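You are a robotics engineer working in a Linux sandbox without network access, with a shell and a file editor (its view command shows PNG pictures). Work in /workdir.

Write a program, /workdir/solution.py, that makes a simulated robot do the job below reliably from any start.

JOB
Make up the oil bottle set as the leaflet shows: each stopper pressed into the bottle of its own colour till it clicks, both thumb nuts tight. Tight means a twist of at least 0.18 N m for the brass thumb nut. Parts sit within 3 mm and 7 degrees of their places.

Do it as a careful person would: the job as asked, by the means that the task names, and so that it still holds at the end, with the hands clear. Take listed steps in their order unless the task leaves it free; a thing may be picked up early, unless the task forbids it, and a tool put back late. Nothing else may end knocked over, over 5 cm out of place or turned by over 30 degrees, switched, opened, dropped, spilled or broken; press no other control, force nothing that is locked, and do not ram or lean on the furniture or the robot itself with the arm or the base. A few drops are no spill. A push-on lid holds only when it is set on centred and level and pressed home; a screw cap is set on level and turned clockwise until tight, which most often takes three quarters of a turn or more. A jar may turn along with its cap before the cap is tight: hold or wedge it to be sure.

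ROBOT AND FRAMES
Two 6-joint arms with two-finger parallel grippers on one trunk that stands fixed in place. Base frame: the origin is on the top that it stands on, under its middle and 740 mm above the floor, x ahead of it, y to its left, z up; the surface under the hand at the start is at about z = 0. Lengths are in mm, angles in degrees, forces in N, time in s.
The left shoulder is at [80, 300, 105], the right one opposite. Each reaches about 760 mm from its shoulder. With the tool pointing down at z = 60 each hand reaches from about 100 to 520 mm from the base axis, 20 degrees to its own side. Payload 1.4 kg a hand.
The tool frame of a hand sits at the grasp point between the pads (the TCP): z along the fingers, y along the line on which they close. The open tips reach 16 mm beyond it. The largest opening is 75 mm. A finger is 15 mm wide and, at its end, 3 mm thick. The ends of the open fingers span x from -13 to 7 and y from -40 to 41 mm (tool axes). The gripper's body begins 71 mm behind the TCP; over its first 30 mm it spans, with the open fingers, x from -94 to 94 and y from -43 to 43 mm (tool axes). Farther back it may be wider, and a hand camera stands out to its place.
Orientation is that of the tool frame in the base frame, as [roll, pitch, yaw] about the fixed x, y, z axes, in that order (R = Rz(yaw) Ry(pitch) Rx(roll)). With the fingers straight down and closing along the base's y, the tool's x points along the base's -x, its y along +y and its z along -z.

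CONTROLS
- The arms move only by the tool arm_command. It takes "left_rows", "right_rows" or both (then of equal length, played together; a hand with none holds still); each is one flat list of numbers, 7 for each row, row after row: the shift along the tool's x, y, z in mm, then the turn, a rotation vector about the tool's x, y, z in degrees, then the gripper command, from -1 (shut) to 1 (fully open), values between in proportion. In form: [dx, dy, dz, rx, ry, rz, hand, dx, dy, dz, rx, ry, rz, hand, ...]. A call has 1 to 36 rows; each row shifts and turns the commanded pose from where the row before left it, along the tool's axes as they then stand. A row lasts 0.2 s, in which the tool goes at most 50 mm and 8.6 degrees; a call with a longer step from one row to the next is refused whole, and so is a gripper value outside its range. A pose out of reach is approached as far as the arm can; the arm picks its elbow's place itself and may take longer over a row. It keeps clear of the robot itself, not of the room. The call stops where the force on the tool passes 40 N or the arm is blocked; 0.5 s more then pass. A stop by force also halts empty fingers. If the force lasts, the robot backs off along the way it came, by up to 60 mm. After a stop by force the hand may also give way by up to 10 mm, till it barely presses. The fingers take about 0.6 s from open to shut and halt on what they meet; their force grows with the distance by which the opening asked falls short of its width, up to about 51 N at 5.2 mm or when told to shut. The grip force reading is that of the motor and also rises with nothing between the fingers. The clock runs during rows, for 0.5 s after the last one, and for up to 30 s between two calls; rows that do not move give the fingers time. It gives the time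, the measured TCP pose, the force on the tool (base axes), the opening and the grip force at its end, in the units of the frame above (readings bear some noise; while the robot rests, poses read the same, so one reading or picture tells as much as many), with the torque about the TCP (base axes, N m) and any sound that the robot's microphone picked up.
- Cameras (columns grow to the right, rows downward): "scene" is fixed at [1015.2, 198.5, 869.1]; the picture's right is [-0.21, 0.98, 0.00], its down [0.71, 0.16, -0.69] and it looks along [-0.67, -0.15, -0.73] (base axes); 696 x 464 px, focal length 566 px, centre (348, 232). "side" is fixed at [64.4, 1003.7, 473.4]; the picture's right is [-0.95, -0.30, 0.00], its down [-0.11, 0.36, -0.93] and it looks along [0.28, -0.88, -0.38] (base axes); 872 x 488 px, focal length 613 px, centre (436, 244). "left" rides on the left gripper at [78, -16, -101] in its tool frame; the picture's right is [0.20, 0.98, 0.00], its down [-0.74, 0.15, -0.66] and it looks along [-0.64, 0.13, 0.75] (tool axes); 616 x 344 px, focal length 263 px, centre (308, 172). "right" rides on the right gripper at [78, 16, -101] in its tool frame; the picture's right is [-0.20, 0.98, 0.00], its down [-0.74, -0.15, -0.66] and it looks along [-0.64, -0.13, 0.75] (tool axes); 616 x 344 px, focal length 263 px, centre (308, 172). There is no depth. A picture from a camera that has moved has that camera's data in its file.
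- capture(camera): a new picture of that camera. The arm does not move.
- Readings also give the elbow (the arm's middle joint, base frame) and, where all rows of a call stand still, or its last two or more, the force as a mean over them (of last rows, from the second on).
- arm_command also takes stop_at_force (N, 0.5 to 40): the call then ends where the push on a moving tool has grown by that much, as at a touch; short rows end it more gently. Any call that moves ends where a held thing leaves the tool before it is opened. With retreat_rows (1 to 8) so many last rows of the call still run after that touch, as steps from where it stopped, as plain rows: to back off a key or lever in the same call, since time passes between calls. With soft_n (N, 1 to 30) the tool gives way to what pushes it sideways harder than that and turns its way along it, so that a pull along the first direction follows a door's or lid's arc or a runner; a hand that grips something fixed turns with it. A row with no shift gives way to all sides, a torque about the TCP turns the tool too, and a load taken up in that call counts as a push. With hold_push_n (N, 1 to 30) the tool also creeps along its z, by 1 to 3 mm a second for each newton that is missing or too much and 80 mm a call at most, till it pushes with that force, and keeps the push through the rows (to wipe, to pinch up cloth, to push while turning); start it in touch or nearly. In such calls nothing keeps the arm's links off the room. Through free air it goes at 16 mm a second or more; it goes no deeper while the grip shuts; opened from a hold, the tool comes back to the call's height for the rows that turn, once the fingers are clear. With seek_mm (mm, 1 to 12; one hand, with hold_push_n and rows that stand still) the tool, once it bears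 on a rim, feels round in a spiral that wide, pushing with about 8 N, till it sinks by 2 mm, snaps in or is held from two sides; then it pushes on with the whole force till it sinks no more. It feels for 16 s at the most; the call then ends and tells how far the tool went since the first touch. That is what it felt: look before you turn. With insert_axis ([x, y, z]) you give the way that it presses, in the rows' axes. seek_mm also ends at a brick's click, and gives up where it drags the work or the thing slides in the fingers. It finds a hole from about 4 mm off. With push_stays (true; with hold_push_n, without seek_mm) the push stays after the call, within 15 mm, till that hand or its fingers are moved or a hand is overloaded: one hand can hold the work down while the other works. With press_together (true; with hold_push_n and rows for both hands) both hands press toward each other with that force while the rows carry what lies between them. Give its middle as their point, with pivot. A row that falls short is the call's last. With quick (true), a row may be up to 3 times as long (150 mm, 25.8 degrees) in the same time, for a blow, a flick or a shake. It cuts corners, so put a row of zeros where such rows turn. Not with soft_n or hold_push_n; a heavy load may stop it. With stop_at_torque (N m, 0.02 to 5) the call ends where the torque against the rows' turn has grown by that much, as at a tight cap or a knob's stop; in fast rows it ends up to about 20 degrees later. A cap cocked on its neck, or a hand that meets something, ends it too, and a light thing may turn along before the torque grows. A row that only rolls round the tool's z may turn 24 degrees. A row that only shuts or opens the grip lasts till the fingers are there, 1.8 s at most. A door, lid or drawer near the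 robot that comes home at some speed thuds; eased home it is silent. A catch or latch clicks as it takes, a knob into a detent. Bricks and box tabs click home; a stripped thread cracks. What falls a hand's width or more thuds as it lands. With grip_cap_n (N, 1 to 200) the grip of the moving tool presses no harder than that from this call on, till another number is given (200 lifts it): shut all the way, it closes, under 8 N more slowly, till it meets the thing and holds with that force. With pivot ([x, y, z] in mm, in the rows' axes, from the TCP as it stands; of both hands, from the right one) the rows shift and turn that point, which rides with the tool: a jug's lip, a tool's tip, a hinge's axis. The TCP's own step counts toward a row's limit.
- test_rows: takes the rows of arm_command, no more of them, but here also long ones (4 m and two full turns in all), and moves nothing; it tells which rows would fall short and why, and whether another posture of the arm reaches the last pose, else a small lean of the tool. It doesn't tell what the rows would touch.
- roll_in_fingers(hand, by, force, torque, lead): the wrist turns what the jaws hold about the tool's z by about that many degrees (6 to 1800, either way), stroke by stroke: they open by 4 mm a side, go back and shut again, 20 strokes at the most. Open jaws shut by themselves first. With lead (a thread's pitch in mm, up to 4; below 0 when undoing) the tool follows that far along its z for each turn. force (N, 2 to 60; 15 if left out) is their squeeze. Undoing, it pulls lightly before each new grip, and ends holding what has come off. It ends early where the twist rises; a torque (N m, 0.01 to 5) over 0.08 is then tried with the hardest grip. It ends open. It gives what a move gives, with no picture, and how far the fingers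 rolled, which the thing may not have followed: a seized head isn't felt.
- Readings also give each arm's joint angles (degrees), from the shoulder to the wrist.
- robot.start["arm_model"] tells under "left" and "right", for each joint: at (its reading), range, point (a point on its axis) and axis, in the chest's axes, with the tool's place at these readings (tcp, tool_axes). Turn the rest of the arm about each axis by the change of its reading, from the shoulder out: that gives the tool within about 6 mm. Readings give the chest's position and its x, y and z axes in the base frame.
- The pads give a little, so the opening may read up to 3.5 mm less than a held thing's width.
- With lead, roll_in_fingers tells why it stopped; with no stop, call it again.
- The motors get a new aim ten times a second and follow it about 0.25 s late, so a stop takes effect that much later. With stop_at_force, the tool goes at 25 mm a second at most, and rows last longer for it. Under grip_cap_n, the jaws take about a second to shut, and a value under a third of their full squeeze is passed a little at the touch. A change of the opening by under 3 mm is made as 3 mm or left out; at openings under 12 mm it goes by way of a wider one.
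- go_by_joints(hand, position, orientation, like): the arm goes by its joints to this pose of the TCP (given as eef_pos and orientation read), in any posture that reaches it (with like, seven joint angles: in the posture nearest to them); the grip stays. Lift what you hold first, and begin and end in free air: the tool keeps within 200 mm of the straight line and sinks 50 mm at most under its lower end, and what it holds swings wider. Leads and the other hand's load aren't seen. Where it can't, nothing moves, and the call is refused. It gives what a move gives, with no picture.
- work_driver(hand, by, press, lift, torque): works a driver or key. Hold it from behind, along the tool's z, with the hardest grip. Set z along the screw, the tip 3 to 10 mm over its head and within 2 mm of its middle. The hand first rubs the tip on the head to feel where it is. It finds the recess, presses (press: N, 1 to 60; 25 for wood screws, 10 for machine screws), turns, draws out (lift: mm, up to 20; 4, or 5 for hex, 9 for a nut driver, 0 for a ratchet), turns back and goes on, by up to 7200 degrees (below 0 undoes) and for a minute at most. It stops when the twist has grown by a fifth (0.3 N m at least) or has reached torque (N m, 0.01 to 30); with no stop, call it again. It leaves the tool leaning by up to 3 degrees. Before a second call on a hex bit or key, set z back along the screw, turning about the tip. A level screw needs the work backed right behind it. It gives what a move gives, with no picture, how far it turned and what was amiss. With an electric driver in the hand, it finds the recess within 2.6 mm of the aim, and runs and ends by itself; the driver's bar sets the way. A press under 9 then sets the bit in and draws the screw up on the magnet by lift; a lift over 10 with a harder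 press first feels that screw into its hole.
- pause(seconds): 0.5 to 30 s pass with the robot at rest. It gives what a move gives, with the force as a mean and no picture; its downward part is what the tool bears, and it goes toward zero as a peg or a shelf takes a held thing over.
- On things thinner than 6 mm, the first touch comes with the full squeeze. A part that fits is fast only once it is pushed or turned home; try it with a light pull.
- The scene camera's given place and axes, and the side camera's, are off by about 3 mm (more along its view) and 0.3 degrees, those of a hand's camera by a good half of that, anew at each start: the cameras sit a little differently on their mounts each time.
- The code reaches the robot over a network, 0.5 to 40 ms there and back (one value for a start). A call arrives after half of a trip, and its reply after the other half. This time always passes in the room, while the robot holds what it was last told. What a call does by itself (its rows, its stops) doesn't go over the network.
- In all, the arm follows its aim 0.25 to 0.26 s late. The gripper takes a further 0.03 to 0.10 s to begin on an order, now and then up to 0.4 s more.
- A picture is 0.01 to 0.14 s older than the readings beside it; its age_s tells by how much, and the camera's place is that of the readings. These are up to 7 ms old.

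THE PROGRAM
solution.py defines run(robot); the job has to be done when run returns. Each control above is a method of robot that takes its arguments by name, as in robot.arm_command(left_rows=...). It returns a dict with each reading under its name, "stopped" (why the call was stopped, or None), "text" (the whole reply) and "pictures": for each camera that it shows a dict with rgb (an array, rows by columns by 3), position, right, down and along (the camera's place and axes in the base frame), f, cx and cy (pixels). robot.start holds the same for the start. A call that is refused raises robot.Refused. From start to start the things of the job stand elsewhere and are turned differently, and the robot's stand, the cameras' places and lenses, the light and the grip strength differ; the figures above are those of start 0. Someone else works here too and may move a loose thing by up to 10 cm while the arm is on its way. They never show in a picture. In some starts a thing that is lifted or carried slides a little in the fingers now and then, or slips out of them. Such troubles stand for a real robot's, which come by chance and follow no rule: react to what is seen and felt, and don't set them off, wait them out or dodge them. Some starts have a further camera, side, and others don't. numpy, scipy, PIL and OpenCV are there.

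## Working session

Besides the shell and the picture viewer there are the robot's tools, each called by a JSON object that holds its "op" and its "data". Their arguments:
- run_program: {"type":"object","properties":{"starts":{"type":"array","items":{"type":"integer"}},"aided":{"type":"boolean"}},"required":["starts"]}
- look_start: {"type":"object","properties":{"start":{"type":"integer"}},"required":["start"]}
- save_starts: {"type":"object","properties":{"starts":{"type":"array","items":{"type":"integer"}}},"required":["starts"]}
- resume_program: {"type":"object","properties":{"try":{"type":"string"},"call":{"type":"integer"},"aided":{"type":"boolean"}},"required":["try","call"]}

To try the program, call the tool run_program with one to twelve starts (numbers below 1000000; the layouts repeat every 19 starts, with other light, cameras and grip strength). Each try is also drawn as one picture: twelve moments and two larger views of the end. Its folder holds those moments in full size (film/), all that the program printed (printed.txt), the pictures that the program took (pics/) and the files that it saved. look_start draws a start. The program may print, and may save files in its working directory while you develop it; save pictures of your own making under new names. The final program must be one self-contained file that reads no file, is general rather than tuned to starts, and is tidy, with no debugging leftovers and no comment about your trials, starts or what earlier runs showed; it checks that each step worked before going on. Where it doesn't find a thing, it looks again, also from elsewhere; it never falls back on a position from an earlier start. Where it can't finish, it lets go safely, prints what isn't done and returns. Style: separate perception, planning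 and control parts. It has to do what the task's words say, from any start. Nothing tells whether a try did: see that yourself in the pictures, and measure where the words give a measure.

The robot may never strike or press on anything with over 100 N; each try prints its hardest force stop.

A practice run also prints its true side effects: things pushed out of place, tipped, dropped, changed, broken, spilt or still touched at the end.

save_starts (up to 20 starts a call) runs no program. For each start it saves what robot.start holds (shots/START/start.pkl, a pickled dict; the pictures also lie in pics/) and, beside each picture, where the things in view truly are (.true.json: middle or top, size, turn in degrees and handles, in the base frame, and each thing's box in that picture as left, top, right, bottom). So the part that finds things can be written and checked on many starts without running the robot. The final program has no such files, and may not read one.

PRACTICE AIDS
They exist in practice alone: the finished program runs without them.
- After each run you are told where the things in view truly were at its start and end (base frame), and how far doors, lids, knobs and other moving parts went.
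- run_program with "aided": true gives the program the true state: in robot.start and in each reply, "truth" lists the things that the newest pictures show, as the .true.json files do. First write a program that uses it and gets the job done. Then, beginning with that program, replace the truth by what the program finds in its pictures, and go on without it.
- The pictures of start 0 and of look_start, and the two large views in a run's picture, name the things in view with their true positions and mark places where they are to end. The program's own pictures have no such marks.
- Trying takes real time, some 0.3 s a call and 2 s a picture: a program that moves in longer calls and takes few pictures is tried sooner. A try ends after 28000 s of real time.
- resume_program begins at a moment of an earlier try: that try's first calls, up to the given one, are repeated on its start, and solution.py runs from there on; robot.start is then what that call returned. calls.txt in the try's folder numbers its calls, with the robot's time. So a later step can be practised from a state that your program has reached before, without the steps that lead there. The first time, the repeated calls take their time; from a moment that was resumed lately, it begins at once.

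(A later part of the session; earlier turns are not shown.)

View /workdir/v/a.jpg

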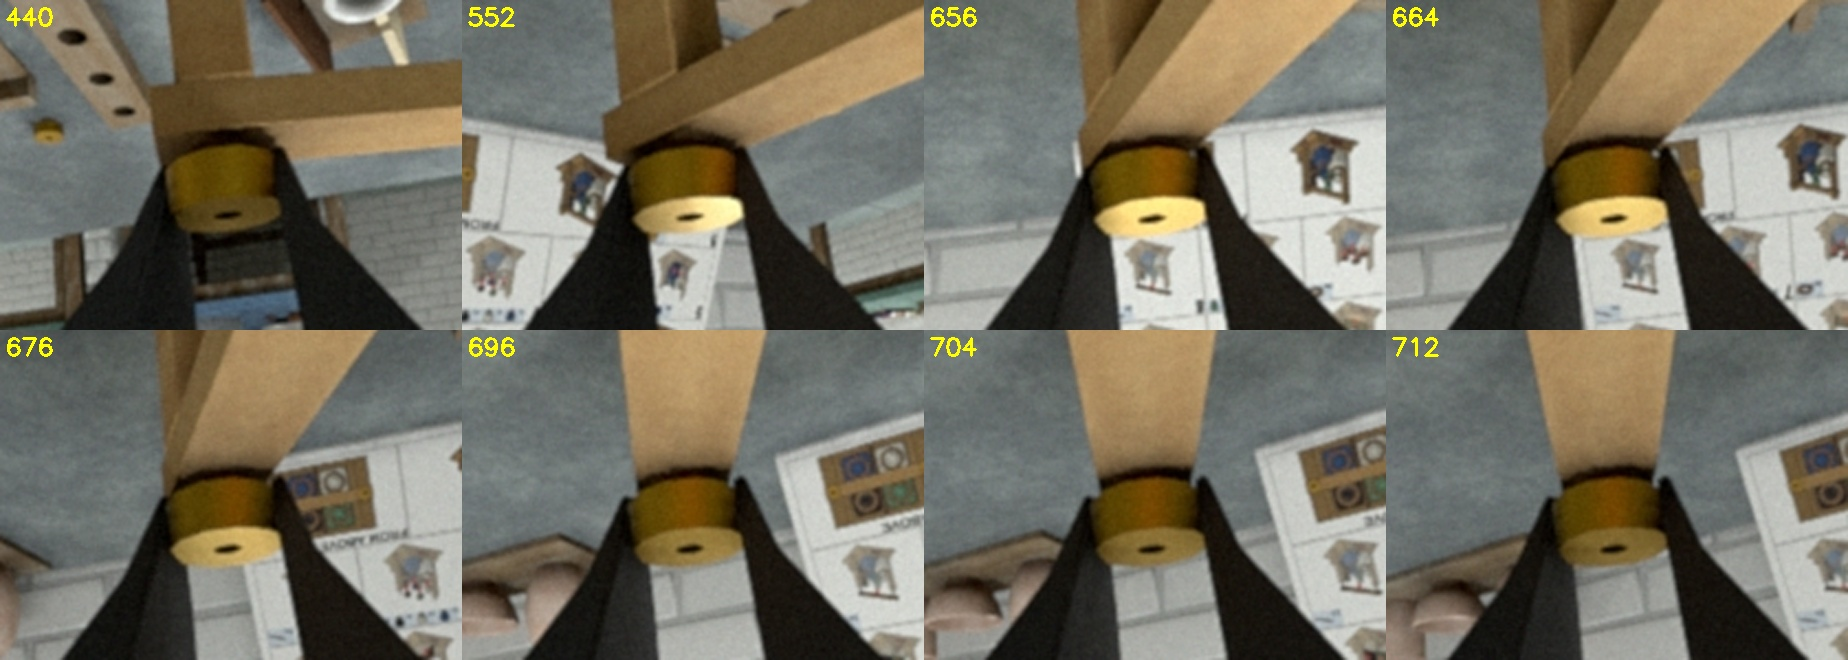

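```bash
cd /workdir; wc -l src/*.py; cat dev/exp.py | head -50; cat dev/cfg.py; grep -n "P\[" src/*.py; grep -n "^P = " src/*.py
```

```text
   110 src/a_head.py
   336 src/b_shapes.py
   150 src/c_arm.py
   194 src/d_belief.py
   334 src/e_vision.py
   492 src/f_world.py
   211 src/g_plan.py
   503 src/g_quest.py
   120 src/h_control.py
   371 src/j_job.py
   254 src/k_flow.py
  3075 total
STEPS=[2,3,4,5,14,15,16]
def nut_truth(s):
    S['r'].capture(camera=s.arm.name);tr_=S['r'].truth or []
    n=[t for t in tr_ if 'nut' in t['name']];c=[t for t in tr_ if 'caddy' in t['name']]
    n=min(n,key=lambda t:np.linalg.norm(t['centre']-s.nut.middle())) if n else None
    return (n['yaw'],n['centre'][2]) if n else None,c[0]['yaw'] if c else None
def tighten(s):
    s.grip(200);angle=0;h=s.hand;last=s.seat is S['job'].seats[16];T=[0,0,0]
    while angle<s.span-3*RAD:
        angle+=(2.5 if T[2]<.12 else 1.5 if T[2]<.45 else 2.5)*RAD;j=s.joints(angle,angle);goal=h.led(j[0],1.5);way=np.where(goal>h.command(),1,-1)
        h.sounds=[];h.glide(j,shake=.4,push=1.5);T=[s.arm.torque[2]]
        for top in (1.2,2.2):
            h.send([goal+way*STICKING*z for z in FADING if abs(z)<=top]+[goal]*2);T.append(s.arm.torque[2])
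        say('   twist %.1f'%(angle/RAD),'T %.2f %.2f %.2f'%tuple(T),nut_truth(s),s.arm.force,h.sounds)
        if 'crack' in h.sounds or T[2]>(1.3 if last else .6): return None
    return angle
def carry_out(s):
    s.worker.reach(s.move)
    while s.seat.turned<6.3: s.swing_back(s.run_down())
    for _ in range(4):
        a=tighten(s)
        if a is None: break
        s.swing_back(a)
    return True
Screwing.carry_out=carry_out
Job.review=lambda job:None
MOVE=True;STEPS=None
src/f_world.py:200:        self.belief.observe(picture.camera, thing, *fit.measurement(P['held'] if held else P['all']))
src/f_world.py:209:        if P['order'] and isinstance(thing.parent, Arm):
src/f_world.py:7:P = dict(held=0.0, all=0.0, order=0)
```

```bash
cd /workdir; cat src/j_job.py
```

```text
# ======================================================================
# Control: moving about, taking and setting down
# ======================================================================
class Worker:
    """One arm with its hand and camera, and the simple things that it can do."""

    def __init__(self, robot, world, arm, crew):
        self.world, self.arm, self.crew = world, arm, crew
        self.hand, self.low = Hand(robot, world, arm), False
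        self.origin, self.width, self.clumsy = None, None, False

    def partner(self):
        return self.crew[self.world.partner(self.arm)]

    def load(self):
        return next((thing for thing in self.world.known() if thing.parent is self.arm), None)

    def go(self, goal, width=None):
        """Goes to joint angles by a free way, after the other arm has parked."""
        self.partner().park()
        self.move(goal, width)

    def park(self):
        if joint_distance(self.arm.joints, parking(self.arm.side)) > 3 * RAD:
            self.move(parking(self.arm.side))

    def move(self, goal, width=None):
        """Goes to joint angles by a free way, and opens the fingers there."""
        space = Planner(self.world).space(self.arm, self.arm.opening, self.load(), True,
                                          [self.world.partner(self.arm).joints])
        way = find_way(space, self.hand.joints(), goal) if joint_room(goal) > -0.5 * RAD else None
        if way is None:
            raise NoWay("no free way for the %s arm" % self.arm.name)
        self.hand.travel(way, 0.7 if self.load() else 1.0)
        if width and width != self.hand.width:
            self.hand.grip(width)

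    def up(self, tool):
        return UP if self.load() else way_up(tool)

    def over(self, tool, least, most):
        """The joint angles that hold the tool as high over a pose as is handy."""
        joints = self.arm.joints_to(moved(tool, np.outer(np.linspace(most, least, 8), self.up(tool))))
        return joints[np.argmax(np.minimum(joint_room(joints), 1.5 * RAD))]

    def line(self, tool, start, end, step):
        """The joint angles, a row apart, on the way up through a tool pose."""
        heights = np.linspace(start, end, int(abs(end - start) / step) + 2)[1:]
        joints = self.arm.joints_to(moved(tool, np.outer(heights, self.up(tool))))
        joints = joints[joint_room(joints) > -1.5 * RAD]
        if not len(joints):
            raise Setback("that is out of the %s arm's reach" % self.arm.name)
        return within_range(joints, 0.3 * RAD)

    def hover(self, tool, height):
        self.hand.settle(self.line(tool, height + 1, height, 9)[-1])

    def rise(self, least, most, width=None):
        """Lifts the tool."""
        tool, self.low = self.arm.where(), False
        top = np.linalg.norm((self.arm.tool_at(self.over(tool, least, most)) - tool)[:3, 3])
        self.hand.glide(self.line(tool, 0, np.nan_to_num(top, nan=least), 6), width, 0.8)

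    def sight(self, *things, nudges=(0, 3, 10), everywhere=False):
        """Looks at things through the cameras that are near them, and through the others if one
        isn't seen.  Gives for each a fit, False if it is missing, or None without a good view."""
        world, own = self.world, self.arm.name
        names = [name for name in world.cameras if name != own and world.faces(name, things[-1])]
        near = [own] + [name for name in names if everywhere or world.faces(name, things[-1], 420)]
        far, extras = [name for name in names if name not in near], max(0, 3 - len(things))
        fits = world.look(near, *things, extras=extras, nudges=nudges)
        if far and not all(fits):
            others = world.look(far, *things, extras=extras, nudges=nudges)
            fits = [fit if fit or other is None else other for fit, other in zip(fits, others)]
        return fits

    def watch(self, points, postures):
        """Takes the idle hand's camera to where it sees the other hand's work from the side."""
        goal = Planner(self.world).vantage(self.arm, points, postures)
        if goal is not None:
            with contextlib.suppress(NoWay):
                self.move(goal, 75)

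    def view(self, points, near, distance, **wishes):
        """Takes the hand's camera to where it sees these points; tells whether it could."""
        held, planner = self.load(), Planner(self.world)
        space = planner.space(self.arm, self.arm.opening if held else 75, held, True)
        goal = planner.viewpoint(space, points, near, distance, **wishes)
        if goal is not None:
            self.go(goal, None if held else 75)
        return goal is not None

    def examine(self, thing, near):
        """Has a close look at a thing from a little way off these joint angles."""
        axis = thing.where()[:3, 2] * (1, 1, 0)
        if not self.view(thing.points(), near, 170 + thing.kind.size / 2, shunned=axis):
            return
        world, family = self.world, [*thing.carriers(), thing]
        if len(family) == 1 and thing.kind.size < 150:
            if world.recheck(self.arm.name, thing) is not False:
                return
        elif self.sight(*family, nudges=(0, 3, 12, 45))[-1]:
            return
        elif len(family) > 1:
            world.judge(thing, world.look([self.arm.name], *family)[-1])
        raise Setback("the %s isn't where it was" % thing.name)

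    def reach(self, move):
        """Brings the open fingers round a thing; gives the tool's pose in the thing's axes."""
        try:
            return self.approach(move)
        except Setback:
            move.thing.fumbles.append((self.arm, move.thing.where() @ move.hold))
            raise

    def approach(self, move):
        arm, thing, hand = self.arm, move.thing, self.hand
        lift, first = grasps_of(thing.name).lift, thing.where()

        def tool():
            spin = yaw_of(inverse(thing.where()) @ first) if thing.kind.turns == 4 else 0
            return thing.where() @ turn(2, spin) @ move.hold

        hand.grip(move.width + 2 * move.spare)
        self.go(self.over(tool(), lift, lift + 20))
        for attempt in range(4):
            if not self.sight(*thing.carriers()[-1:], thing)[-1]:
                if thing.parent is None and is_loose(thing):
                    self.world.recheck(arm.name, thing)
                raise Setback("the %s isn't where it was" % thing.name)
            aside = np.cross((tool() - arm.where())[:3, 3], self.up(tool()))
            if attempt and np.linalg.norm(aside) < 1.5:
                break
            self.hover(tool(), lift - 4)
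        self.low, self.width = True, move.width
        hand.glide(self.line(tool(), lift - 4, 0, 4), shake=1.0)
        self.world.look([arm.name], thing, extras=1)
        if np.linalg.norm((tool() - arm.where())[:3, 3]) > 1.5:
            hand.settle(self.line(tool(), 1, 0, 9)[-1], strength=0.7)
        if np.linalg.norm((tool() - arm.where())[:3, 3] / (4, 4, 7.5)) > 1:
            raise Setback("the %s hand doesn't get to the %s" % (arm.name, thing.name))
        return inverse(thing.where()) @ tool()

    def take(self, move):
        """Picks a thing up."""
        thing, lift = move.thing, grasps_of(move.thing.name).lift
        hold = self.reach(move)
        self.origin, self.clumsy = (thing.parent, thing.pose, thing.freedom), False
        self.world.note_grasp(self.arm, thing, hold)
        self.hand.grip(0)
        say("gripped", thing.name, "opening", self.arm.opening)
        self.hand.weight = thing.kind.weight
        self.rise(lift, lift + 15)
        self.check_hold(thing)

    def holds(self):
        return -4.5 < self.arm.opening - self.width < 5

    def check_hold(self, thing, *others, everywhere=False):
        """Measures a held thing in the fingers, and other things beside it."""
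        if not self.holds():
            raise Setback("the %s isn't in the fingers" % thing.name)
        seen = self.sight(*others, thing, nudges=(0, 2, 7), everywhere=everywhere)
        if others and not any(seen[:-1]):
            raise Setback("the %s isn't where it was" % others[-1].name)

    def open_up(self):
        self.hand.weight = 0.0
        self.hand.glide(self.hand.joints()[None], shake=0.7)
        self.hand.grip(self.width + 2 * NARROW + 1)

    def let_go(self, thing, seat, spin):
        """Opens the fingers and notes the thing as lying in a seat."""
        self.open_up()
        self.world.note_release(thing, seat, spin)
        seat.holder, seat.turned = thing, 0.0

    def withdraw(self):
        """Makes ready for a new attempt: notes what has left the fingers and lifts the hand."""
        thing = self.load()
        if thing and not self.holds():
            self.hand.weight = 0.0
            thing.fumbles.append((self.arm, self.arm.where()))
            parent, pose, freedom = self.origin
            if parent and np.linalg.norm((parent.where() @ pose - thing.where())[:2, 3]) < 15:
                thing.put(parent, pose, 9 * freedom, freedom)
            else:
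                self.world.lose(thing)
        if self.low:
            if not self.load():
                self.open_up()
            self.rise(30, 65)

    def press(self):
        """Presses down what the fingers hold, harder stroke by stroke; tells whether it clicked."""
        stroke = np.array([0.25, 0.5, 0.75, 0.92, 1, 1, 1, 0.7, 0.35, 0])
        joints = np.tile(self.hand.joints(), (len(stroke), 1))
        for force in (11, 15, 19, 23, 27, 31):
            self.hand.sounds = []
            self.hand.glide(joints, shake=0.5, push=force * stroke)
            say("  pressed", force, self.hand.sounds, self.arm.reading[:3, 3], self.arm.force)
            if {"snap", "click"} & set(self.hand.sounds):
                return True
        return False


class Screwing:
    """Turns a nut clockwise on its stud, the hand swinging round it stroke by stroke."""

    TIGHT = 0.18

    def __init__(self, worker, seat, move, span):
        self.worker, self.arm, self.hand = worker, worker.arm, worker.hand
        self.seat, self.move, self.span, self.nut = seat, move, span, move.thing

    def joints(self, start, end):
        angles = np.linspace(start, end, int(abs(end - start) / (7.5 * RAD)) + 2)[1:]
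        return within_range(self.arm.joints_to(self.nut.where() @ turn(2, -angles) @ self.move.hold))

    def grip(self, force):
        self.hand.grip(0, force)
        if not self.worker.holds():
            raise Setback("the nut isn't in the fingers")

    def run_down(self):
        """One stroke with a light grip, which slips once the nut is down."""
        self.grip(12)
        self.hand.glide(self.joints(0, self.span), shake=0.4, push=1.5)
        return self.span

    def tighten(self):
        """One stroke with a hard grip, in steps that shorten as the twist grows.  Gives the angle
        turned, or None once the nut has borne well over the twist that makes it tight."""
        self.grip(200)
        angle, twists = 0.0, [0.0] * 5
        while angle < self.span - 3 * RAD:
            angle += np.clip((2.6 * self.TIGHT - twists[-1]) / STIFFNESS[-1], 0.8 * RAD, 3 * RAD)
            self.hand.glide(self.joints(angle, angle), shake=0.4, push=1.5)
            twists.append(self.arm.torque[2])
            say("   twist %.0f T %.2f" % (angle / RAD, twists[-1]), self.arm.force, self.arm.opening)
            if min(twists[-2:]) > 1.8 * self.TIGHT or np.mean(twists[-5:]) > 1.55 * self.TIGHT:
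                return None
        return angle

    def swing_back(self, angle):
        world, nut, move = self.worker.world, self.nut, self.move
        self.hand.glide(self.joints(angle, angle), shake=0.4)
        self.hand.grip(move.width + 2 * move.spare)
        self.seat.turned += angle / (2 * np.pi)
        world.note_turn(nut, self.seat, angle)
        self.hand.glide(self.joints(angle, 0), shake=0.8)
        if not self.worker.sight(world["caddy"], world["handle"], nut, nudges=(0, 3))[-1]:
            raise Setback("the nut isn't where it was")
        say("  stroke %.1f" % self.seat.turned, nut.pose[:3, 3], world["handle"].pose[:3, 3])
        if np.linalg.norm((nut.where() @ move.hold - self.arm.where())[:3, 3]) > 1.5:
            self.hand.settle(self.joints(0, 0)[0], strength=0.7)

    def carry_out(self):
        """Tells whether the nut came tight."""
        self.worker.reach(self.move)
        while self.seat.turned < THREAD_LENGTH / THREAD_PITCH:
            self.swing_back(self.run_down())
        for _ in range(int(4 * np.pi / self.span) + 1):
            angle = self.tighten()
            if angle is None:
                return True
            self.swing_back(angle)
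        return False


class Insertion:
    """Brings a held thing down into its seat, by eye and by feel."""

    PECKS = 14

    def __init__(self, worker, thing, seat, spin):
        self.worker, self.world, self.arm, self.hand = worker, worker.world, worker.arm, worker.hand
        self.thing, self.seat, self.spin, self.aside = thing, seat, spin, np.eye(4)
        self.supports = [*seat.support.carriers(), seat.support, *seat.beside] if seat.support else []
        self.planned = self.tool()

    def goal(self):
        return self.seat.place() @ self.aside @ self.spin

    def tool(self):
        return self.goal() @ inverse(self.thing.pose)

    def above(self):
        return self.worker.over(self.tool(), self.seat.lift, self.seat.lift + 18)

    def offsets(self):
        """How far points all over the thing lie from where they are to go."""
        points = self.thing.points()
        return points - carry(self.goal() @ inverse(self.thing.where()), points)

    def height(self):
        return self.offsets()[:, 2].mean()

    def miss(self):
        return np.linalg.norm(self.offsets()[:, :2], axis=1).max()

    def look(self, everywhere=False):
        self.worker.check_hold(self.thing, *self.supports, everywhere=everywhere)
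        say("   miss", step_between(self.goal(), self.thing.where()) * DEG, "F", self.arm.force)
        if self.seat.support and np.linalg.norm(step_between(self.planned, self.tool())[:3]) > 9 * RAD:
            raise Setback("the %s has turned in the fingers" % self.thing.name)

    def call_witness(self):
        """Has the other hand's camera watch, as one camera tells little about depth."""
        gate = self.seat.gates[0]
        postures = self.arm.joints_to(moved(self.tool(), np.outer((gate + 4, 0, gate + 50), UP)))
        if np.isfinite(postures[0]).all():
            points = self.thing.points() - self.offsets()
            self.worker.partner().watch(np.vstack([points + (gate + 4) * UP, points[::2] + (gate - 10) * UP]),
                                        postures[np.isfinite(postures).all(1)])

    def lower(self, end, step):
        self.hand.glide(self.worker.line(self.tool(), self.height(), end, step))

    def align(self, height):
        for _ in range(3):
            self.worker.hover(self.tool(), height)
            self.look()
            if self.miss() < self.seat.play + 0.5:
                break

    def pattern(self, number):
        """How far aside to aim in this try: not at all at first, then along a widening spiral."""
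        radius = (self.seat.play + 0.4) * np.sqrt(max(number - 1, 0))
        twist = np.sin(4.1 * number) * radius / self.thing.kind.size * (self.thing.kind.turns < 24)
        return shift(radius * np.cos(2.4 * number), radius * np.sin(2.4 * number)) @ turn(2, twist)

    def pass_gate(self, gate):
        """Gets the thing past one rim.  Where it bears on it, it is lifted and aimed anew."""
        over = gate + 4
        for number in range(self.PECKS):
            if not over - 1.5 < self.height() < over + 5:
                self.lower(over, 5)
            self.aside = self.pattern(number)
            if number or gate == self.seat.gates[0]:
                self.align(over)
            self.lower(max(gate - 9, -2), 1.3)
            self.world.note_touch(self.arm)
            if self.height() < gate - 4:
                self.look()
            say("  gate", gate, number, "height %.1f" % self.height())
            if self.height() < gate - 4:
                self.aside = np.eye(4)
                return self.world.note_inside(self.thing, self.seat)
            over = np.clip(self.height(), gate, gate + 6) + 4
            self.world.note_bump(self.thing, self.seat)
        self.worker.clumsy = True
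        raise Setback("the %s doesn't go in" % self.thing.name)

    def carry_out(self):
        self.worker.go(self.above())
        if self.seat.gates:
            self.call_witness()
        self.look(everywhere=bool(self.supports))
        self.worker.low = True
        for gate in self.seat.gates:
            self.pass_gate(gate)
        rests = self.seat.support and not self.seat.early
        self.lower(self.seat.early - (4.5 if rests else 2), 3.5)
        self.world.note_touch(self.arm)
        self.look()
        height = self.height() - self.seat.early
        say("  down %.1f" % height)
        if height > 7 or rests and (height < -3 or self.miss() > 5):
            self.worker.clumsy = True
            raise Setback("the %s doesn't come to rest in its place" % self.thing.name)
```

```bash
cd /workdir; cat src/k_flow.py src/h_control.py
```

```text
# ======================================================================
# Control: the job as a whole
# ======================================================================
class Job:
    """Fills the seats in the leaflet's order and mends what goes wrong on the way."""

    def __init__(self, robot):
        self.world = World(robot)
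        self.crew = {}
        self.crew.update({arm: Worker(robot, self.world, arm, self.crew)
                          for arm in self.world.arms.values()})
        self.seats, self.label_votes = seats_of(self.world), 0.0

    def unfold(self):
        """Lifts both hands clear of the table, whatever stands on it."""
        for arm, worker in self.crew.items():
            joints = worker.hand.joints() - (0, 25 * RAD, 0, 0, 0, 0)
            worker.hand.travel([joints, parking(arm.side)])

    def inspect(self, name):
        picture = self.world.inspect(name)
        if self.world["caddy"].found and abs(self.label_votes) < 1.9:
            self.label_votes += self.world.label_votes(picture)

    def look_round(self):
        """Inspects the table through the fixed cameras and those of the empty hands."""
        for name in self.world.cameras:
            if name not in SIDES:
                self.inspect(name)
        for arm, worker in self.crew.items():
            if not self.carrier():
                worker.go(lookout(arm.side), 75)
                self.inspect(arm.name)

    def look_at(self, points, distance):
        """Inspects some points from well above, through the nearer hand's camera."""
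        place = points.mean(0)
        workers = self.carrier()[:1] if self.carrier() else self.crew.values()
        for worker in sorted(workers, key=lambda worker: -worker.arm.side * place[1]):
            if worker.view(points, facing(worker.arm.side, place), distance, lowest=200):
                return self.inspect(worker.arm.name)

    def search(self, wanted, views):
        """Looks where the table is least known, until none of the wanted things is missing."""
        for _ in range(views):
            if not wanted():
                break
            say("search", [thing.name for thing in self.world.things if not thing.found])
            points = self.world.unseen_place()
            self.look_at(points, 330)
            self.world.coverage += 0.1 * (cdist(GROUND, points).min(1) < 50)

    def survey(self):
        """Finds all things, and tells the caddy's front from its back."""
        world, caddy = self.world, self.world["caddy"]
        self.look_round()
        self.search(lambda: any(not thing.found for thing in world.things), 6)
        for side in (-1, 1) * 2:
            if caddy.found and abs(self.label_votes) < 1.9:
                self.look_at(carry(caddy.where(), corners((-40, 75 * side, 20), (40, 90 * side, 30))), 280)
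        if abs(self.label_votes) < 0.5:
            raise Setback("the caddy's label hasn't been seen")
        if self.label_votes < 0:
            world.belief.recast(caddy, turn(2, np.pi))
        self.label_votes = np.inf

    def spares(self, name):
        """The known things of a name that haven't been seated."""
        seated = [seat.holder for seat in self.seats if seat.is_filled()]
        return [thing for thing in self.world.known() if thing.name == name and thing not in seated]

    def fetch(self, plan):
        """Plans a move, has a close look at its thing, plans anew and picks the thing up."""
        move, examined = plan(), []
        while np.isfinite(move.cost):
            worker, thing = self.crew[move.arm], move.thing
            if (worker, thing) in examined:
                say("==", thing.name, worker.arm.name, "%.1f" % move.cost, "to", move.seat.support and move.seat.support.name, move.seat.pose[:3, 3], "hold", step_between(np.eye(4), move.hold @ inverse(POINTING_DOWN)) * DEG)
                worker.take(move)
                return worker, thing, move.seat
            lift, seen = grasps_of(thing.name).lift, thing.where()
            worker.examine(thing, worker.over(seen @ move.hold, lift, lift + 20))
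            examined.append((worker, thing))
            change = np.abs(step_between(seen, thing.where()))
            if move.seat.support or (change > [0.1] * 3 + [8] * 3).any():
                move = plan()
        raise Setback("no way found to take the next part to its place")

    def deliver(self, worker, thing, seat):
        """Sets a held thing into a seat; on the table instead if it can't be reached as it is held."""
        cost, spin = Planner(self.world).setting(worker.arm, thing, seat)
        if seat.support and np.isfinite(cost):
            worker.examine(seat.support, Insertion(worker, thing, seat, spin).above())
            cost, spin = Planner(self.world).setting(worker.arm, thing, seat)
        if not np.isfinite(cost):
            return self.put_aside(worker, thing, seat if seat.support else None)
        Insertion(worker, thing, seat, spin).carry_out()
        seat.fast, lift = False, grasps_of(thing.name).lift
        try:
            seat.fast = seat.is_pressed() and worker.press()
        finally:
            worker.let_go(thing, seat, spin)
        worker.rise(lift, lift + 20)
        if seat.support is None:
            self.world.recheck(worker.arm.name, thing, 0)
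        elif worker.sight(*thing.carriers(), thing, nudges=(0, 3))[-1] is False:
            say("released unseen", thing.name)
            self.confirm(worker, thing)

    def confirm(self, worker, thing):
        """Looks from other sides for a thing that didn't show in its seat."""
        for _ in range(3):
            with contextlib.suppress(Setback):
                return worker.examine(thing, worker.hand.joints())
            if not thing.found:
                raise Setback("the %s isn't in its place" % thing.name)

    def put_aside(self, worker, thing, seat=None):
        """Sets a held thing on the table: a part where it suits, the caddy where it stood."""
        planner, stood = Planner(self.world), Seat(thing.name, None, worker.origin[1])
        if thing.name == "caddy" and np.isfinite(planner.setting(worker.arm, thing, stood)[0]):
            thing.fumbles.append((worker.arm, stood.pose @ inverse(thing.pose)))
            return self.deliver(worker, thing, stood)
        spot = planner.resting_place(worker.arm, thing, seat)
        if spot is None:
            raise Setback("no place found to put down the %s" % thing.name)
        self.deliver(worker, thing, spot)

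    def carrier(self):
        return next(((worker, worker.load()) for worker in self.crew.values() if worker.load()), None)

    def place_caddy(self):
        """Moves the caddy to where both arms can work on it, if need be."""
        caddy, left = self.world["caddy"], [seat for seat in self.seats if not seat.is_filled()]
        if self.carrier():
            self.put_aside(*self.carrier())
        stand = Planner(self.world).better_stand(left)
        if stand is None:
            return
        say("stand", stand.pose[:3, 3], yaw_of(stand.pose) / RAD)
        for thing in Planner(self.world).in_the_way(stand.pose, 16):
            self.deliver(*self.fetch(lambda: Planner(self.world).clearing(thing, stand)))
        self.deliver(*self.fetch(lambda: Planner(self.world).direct(caddy, stand)))

    def fill(self, seat):
        """Brings a thing into a seat, by way of the table if need be."""
        for _ in range(5):
            self.search(lambda: not self.world["caddy"].found
                        or not (seat.is_filled() or self.spares(seat.name)), 10)
            if seat.is_filled():
                return
            if not self.world["caddy"].found or not self.spares(seat.name):
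                raise Setback("the caddy or the %s can't be found" % seat.name)
            if not self.carrier():
                self.deliver(*self.fetch(
                    lambda: Planner(self.world).next_move(self.spares(seat.name), seat)))
                continue
            worker, thing = self.carrier()
            if thing.name != seat.name:
                self.put_aside(worker, thing)
            elif worker.clumsy and is_loose(thing):
                self.put_aside(worker, thing, seat)
            else:
                self.deliver(worker, thing, seat)
        if not seat.is_filled():
            raise Setback("the %s isn't in its place yet" % seat.name)

    def fasten(self, seat):
        """Screws a seated nut tight, or presses a seated stopper home."""
        thing, planner = seat.holder, Planner(self.world)
        move, span = planner.swing(thing) if seat.name == "nut" else (planner.regrip(thing), 0)
        if not np.isfinite(move.cost):
            raise Setback("no way found to get at the %s" % thing.name)
        say("== fasten", thing.name, move.arm.name, "%.1f" % move.cost, span / RAD)
        worker = self.crew[move.arm]
        worker.examine(thing, worker.over(thing.where() @ move.hold, 24, 44))
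        if span:
            seat.fast = Screwing(worker, seat, move, span).carry_out()
        else:
            worker.reach(move)
            worker.hand.grip(0)
            seat.fast = worker.holds() and worker.press()
        worker.withdraw()
        if not seat.fast:
            thing.fumbles.append((move.arm, thing.where() @ move.hold))
            raise Setback("the %s isn't fast" % thing.name)

    def complete(self, seat):
        self.fill(seat)
        if not seat.is_done():
            self.fasten(seat)

    def review(self):
        """Parks the hands and looks over the finished set once more."""
        world, caddy = self.world, self.world["caddy"]
        self.look_at(caddy.points(), 300)
        self.clear_away()
        self.look_round()
        if not caddy.found:
            raise Setback("the caddy isn't where it was")

    def clear_away(self):
        """Lifts the hands off their work and parks those that are empty."""
        for worker in self.crew.values():
            worker.withdraw()
        for name in self.world.cameras:
            if name not in SIDES and self.world["caddy"].found:
                self.world.look([name], self.world["caddy"], nudges=(0, 3, 12, 45))
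        for worker in self.crew.values():
            if not worker.load():
                worker.park()

    def attempt(self, step, *arguments):
        """Does a step, again after a setback; tells whether it worked."""
        for tries in range(7):
            try:
                if tries:
                    self.clear_away()
                    self.look_round()
                step(*arguments)
                return True
            except (Setback, self.world.robot.Refused) as setback:
                print("Setback:", setback)
                say("SETBACK", setback)
        return False

    def open_seats(self):
        return [seat for seat in self.seats if not seat.is_done()]

    def perform(self):
        self.unfold()
        if not self.attempt(self.survey):
            return
        self.attempt(self.place_caddy)
        for _ in range(2 * len(self.seats)):
            if not self.open_seats() or not self.attempt(self.complete, self.open_seats()[0]):
                break
        self.attempt(self.review)

    def leave(self):
        """Puts down what a hand still holds, and parks the hands."""
        if self.carrier():
            self.put_aside(*self.carrier())
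        self.clear_away()


def run(robot):
    job = Job(robot)
    job.perform()
    job.attempt(job.leave)
    for seat in job.open_seats():
        print("Not done: the %s %s." % (seat.name, "isn't fast" if seat.is_filled() else "isn't in place"))
    if not job.open_seats():
        print("The set is made up.")
# ======================================================================
# Control: driving the arms
# ======================================================================
STICKING = np.array([0.18, 0.3, 0.25, 0.3, 0.25, 0.22]) * RAD
FADING = (2.2, -2.0, 1.7, -1.45, 1.2, -1.0, 0.8, -0.55, 0.3, 0)


class Setback(Exception):
    """A step went wrong in a way that a new attempt may mend."""


class NoWay(Setback):
    """An arm has no free way to where it was to go."""


class Hand:
    """Drives one arm through joint angles, given as its readings should show them.

    The joints stick and trail their command, so fine moves shake them a little and lead them
    by the lag that was last seen."""

    def __init__(self, robot, world, arm):
        self.robot, self.world, self.arm = robot, world, arm
        self.aim, self.width, self.lag = arm.reading.copy(), 75.0, np.zeros(6)
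        self.weight, self.sounds = 0.0, []

    def joints(self):
        return joints_for(self.arm.side, self.arm.reading)

    def command(self):
        return joints_for(self.arm.side, self.aim)

    def send(self, joints, width=None, **options):
        """Plays commanded joint angles, one set a row; tells whether all rows were played."""
        if not np.isfinite(joints).all():
            raise Setback("that is out of the %s arm's reach" % self.arm.name)
        self.width = float(np.clip(self.width if width is None else width, 0, 75))
        rows, aims = [], [self.aim]
        for aim in tool_pose(self.arm.side, np.array(joints)):
            size = np.linalg.norm(step_between(aims[-1], aim).reshape(2, 3), axis=1)
            for left in range(int(max(size / (8.4 * RAD, 49))) + 1, 0, -1):
                step = step_between(aims[-1], aim) / left
                angles, way = (step[:3] / RAD).round(2), step[3:].round(1)
                rows.append([*way, *angles, self.width / 37.5 - 1])
                aims.append(nudged(aims[-1], np.r_[angles * RAD, way]))
        for first in range(0, len(rows), 36):
            flat = np.ravel(rows[first:first + 36]).tolist()
            reply = self.robot.arm_command(**{self.arm.name + "_rows": flat}, **options)
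            self.world.read(reply)
            self.aim = aims[min(first + 36, len(rows))]
            self.sounds += re.findall(r"\w+", str(reply.get("heard", "")))
            say(*[line for line in reply["text"].split("\n") if "heard" in line or "stopped" in line or "out of reach" in line])
            if reply["stopped"]:
                self.anchor(reply)
                raise Setback("the %s arm was %s" % (self.arm.name, reply["stopped"]))
            if "out of reach" in reply["text"]:
                self.anchor(reply)
                return False
        return True

    def anchor(self, reply):
        """Makes the command known again, after the robot has cut some rows short."""
        name, self.aim = self.arm.name, self.arm.reading.copy()
        with contextlib.suppress(self.robot.Refused):
            self.world.read(self.robot.go_by_joints(
                hand=name, position=list(reply[name + "_eef_pos"]),
                orientation=list(reply[name + "_orientation"]),
                like=list(reply[name + "_joint angles"])))

    def led(self, joints, push=0.0):
        """The command that holds these angles against the load's weight and pushes down there."""
        force = np.multiply.outer(push - self.weight, UP)
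        return joints + self.lag - giving_way(self.arm.side, joints, force)

    def travel(self, path, pace=1.0):
        """Goes briskly through waypoints, easing into each."""
        rows, start = [], self.command()
        for end in self.led(np.asarray(path)):
            poses = tool_pose(self.arm.side, np.linspace(start, end, 12))
            steps = np.linalg.norm(step_between(poses[:-1], poses[1:]).reshape(-1, 2, 3), axis=2)
            count = int(17 / pace * (steps / (8 * RAD, 44)).max()) + 2
            part = np.linspace(0, 1, count + 1)[1:, None]
            rows += list(start + (end - start) * part ** 2 * (3 - 2 * part))
            start = end
        self.send(rows + rows[-1:])
        if self.distance_to(path[-1]) > 25:
            raise Setback("the %s arm was held up on its way" % self.arm.name)

    def distance_to(self, joints):
        """How far the hand is from its pose at these joint angles, in mm, turning counted in."""
        step = step_between(self.arm.reading, tool_pose(self.arm.side, np.nan_to_num(joints)))
        return np.linalg.norm(step[3:]) + 100 * np.linalg.norm(step[:3])

    def check_near(self, target):
        """Fine moves aren't planned round obstacles, so they have to be short."""
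        if self.distance_to(target) > 75:
            raise Setback("the %s hand is too far from its work" % self.arm.name)

    def settle(self, target, width=None, strength=1.0):
        """Goes the short way to joint angles in free air and shakes the joints into place."""
        self.check_near(target)
        goal = self.led(target)
        way = np.where(goal > self.command(), 1, -1)
        count = int(joint_distance(target, self.joints()) / (1.5 * RAD))
        rows = list(np.linspace(self.command(), goal, count + 1)[1:])
        rows += [goal + way * STICKING * size for size in FADING if abs(size) <= 2.2 * strength]
        if self.send(rows, width):
            self.lag += 0.3 * np.clip(target - self.joints(), -0.4 * RAD, 0.4 * RAD)

    def glide(self, targets, width=None, shake=1.3, push=0.0):
        """Goes through joint angles, one set a row, keeping the joints from sticking."""
        self.check_near(targets[0])
        signs = (-1) ** (np.arange(len(targets))[:, None] + np.array([0, 0, 1, 0, 0, 1]))
        goals = self.led(targets, push)
        rows = list(goals + signs * STICKING * shake)
        tail = [goals[-1] + signs[-1] * STICKING * shake * size for size in (-0.7, 0.4, 0)]
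        return self.send(rows + (tail if shake else rows[-1:]), width)

    def grip(self, width, force=200):
        return self.send([self.command()] * (4 if width or force == 200 else 6), width, grip_cap_n=force)
```

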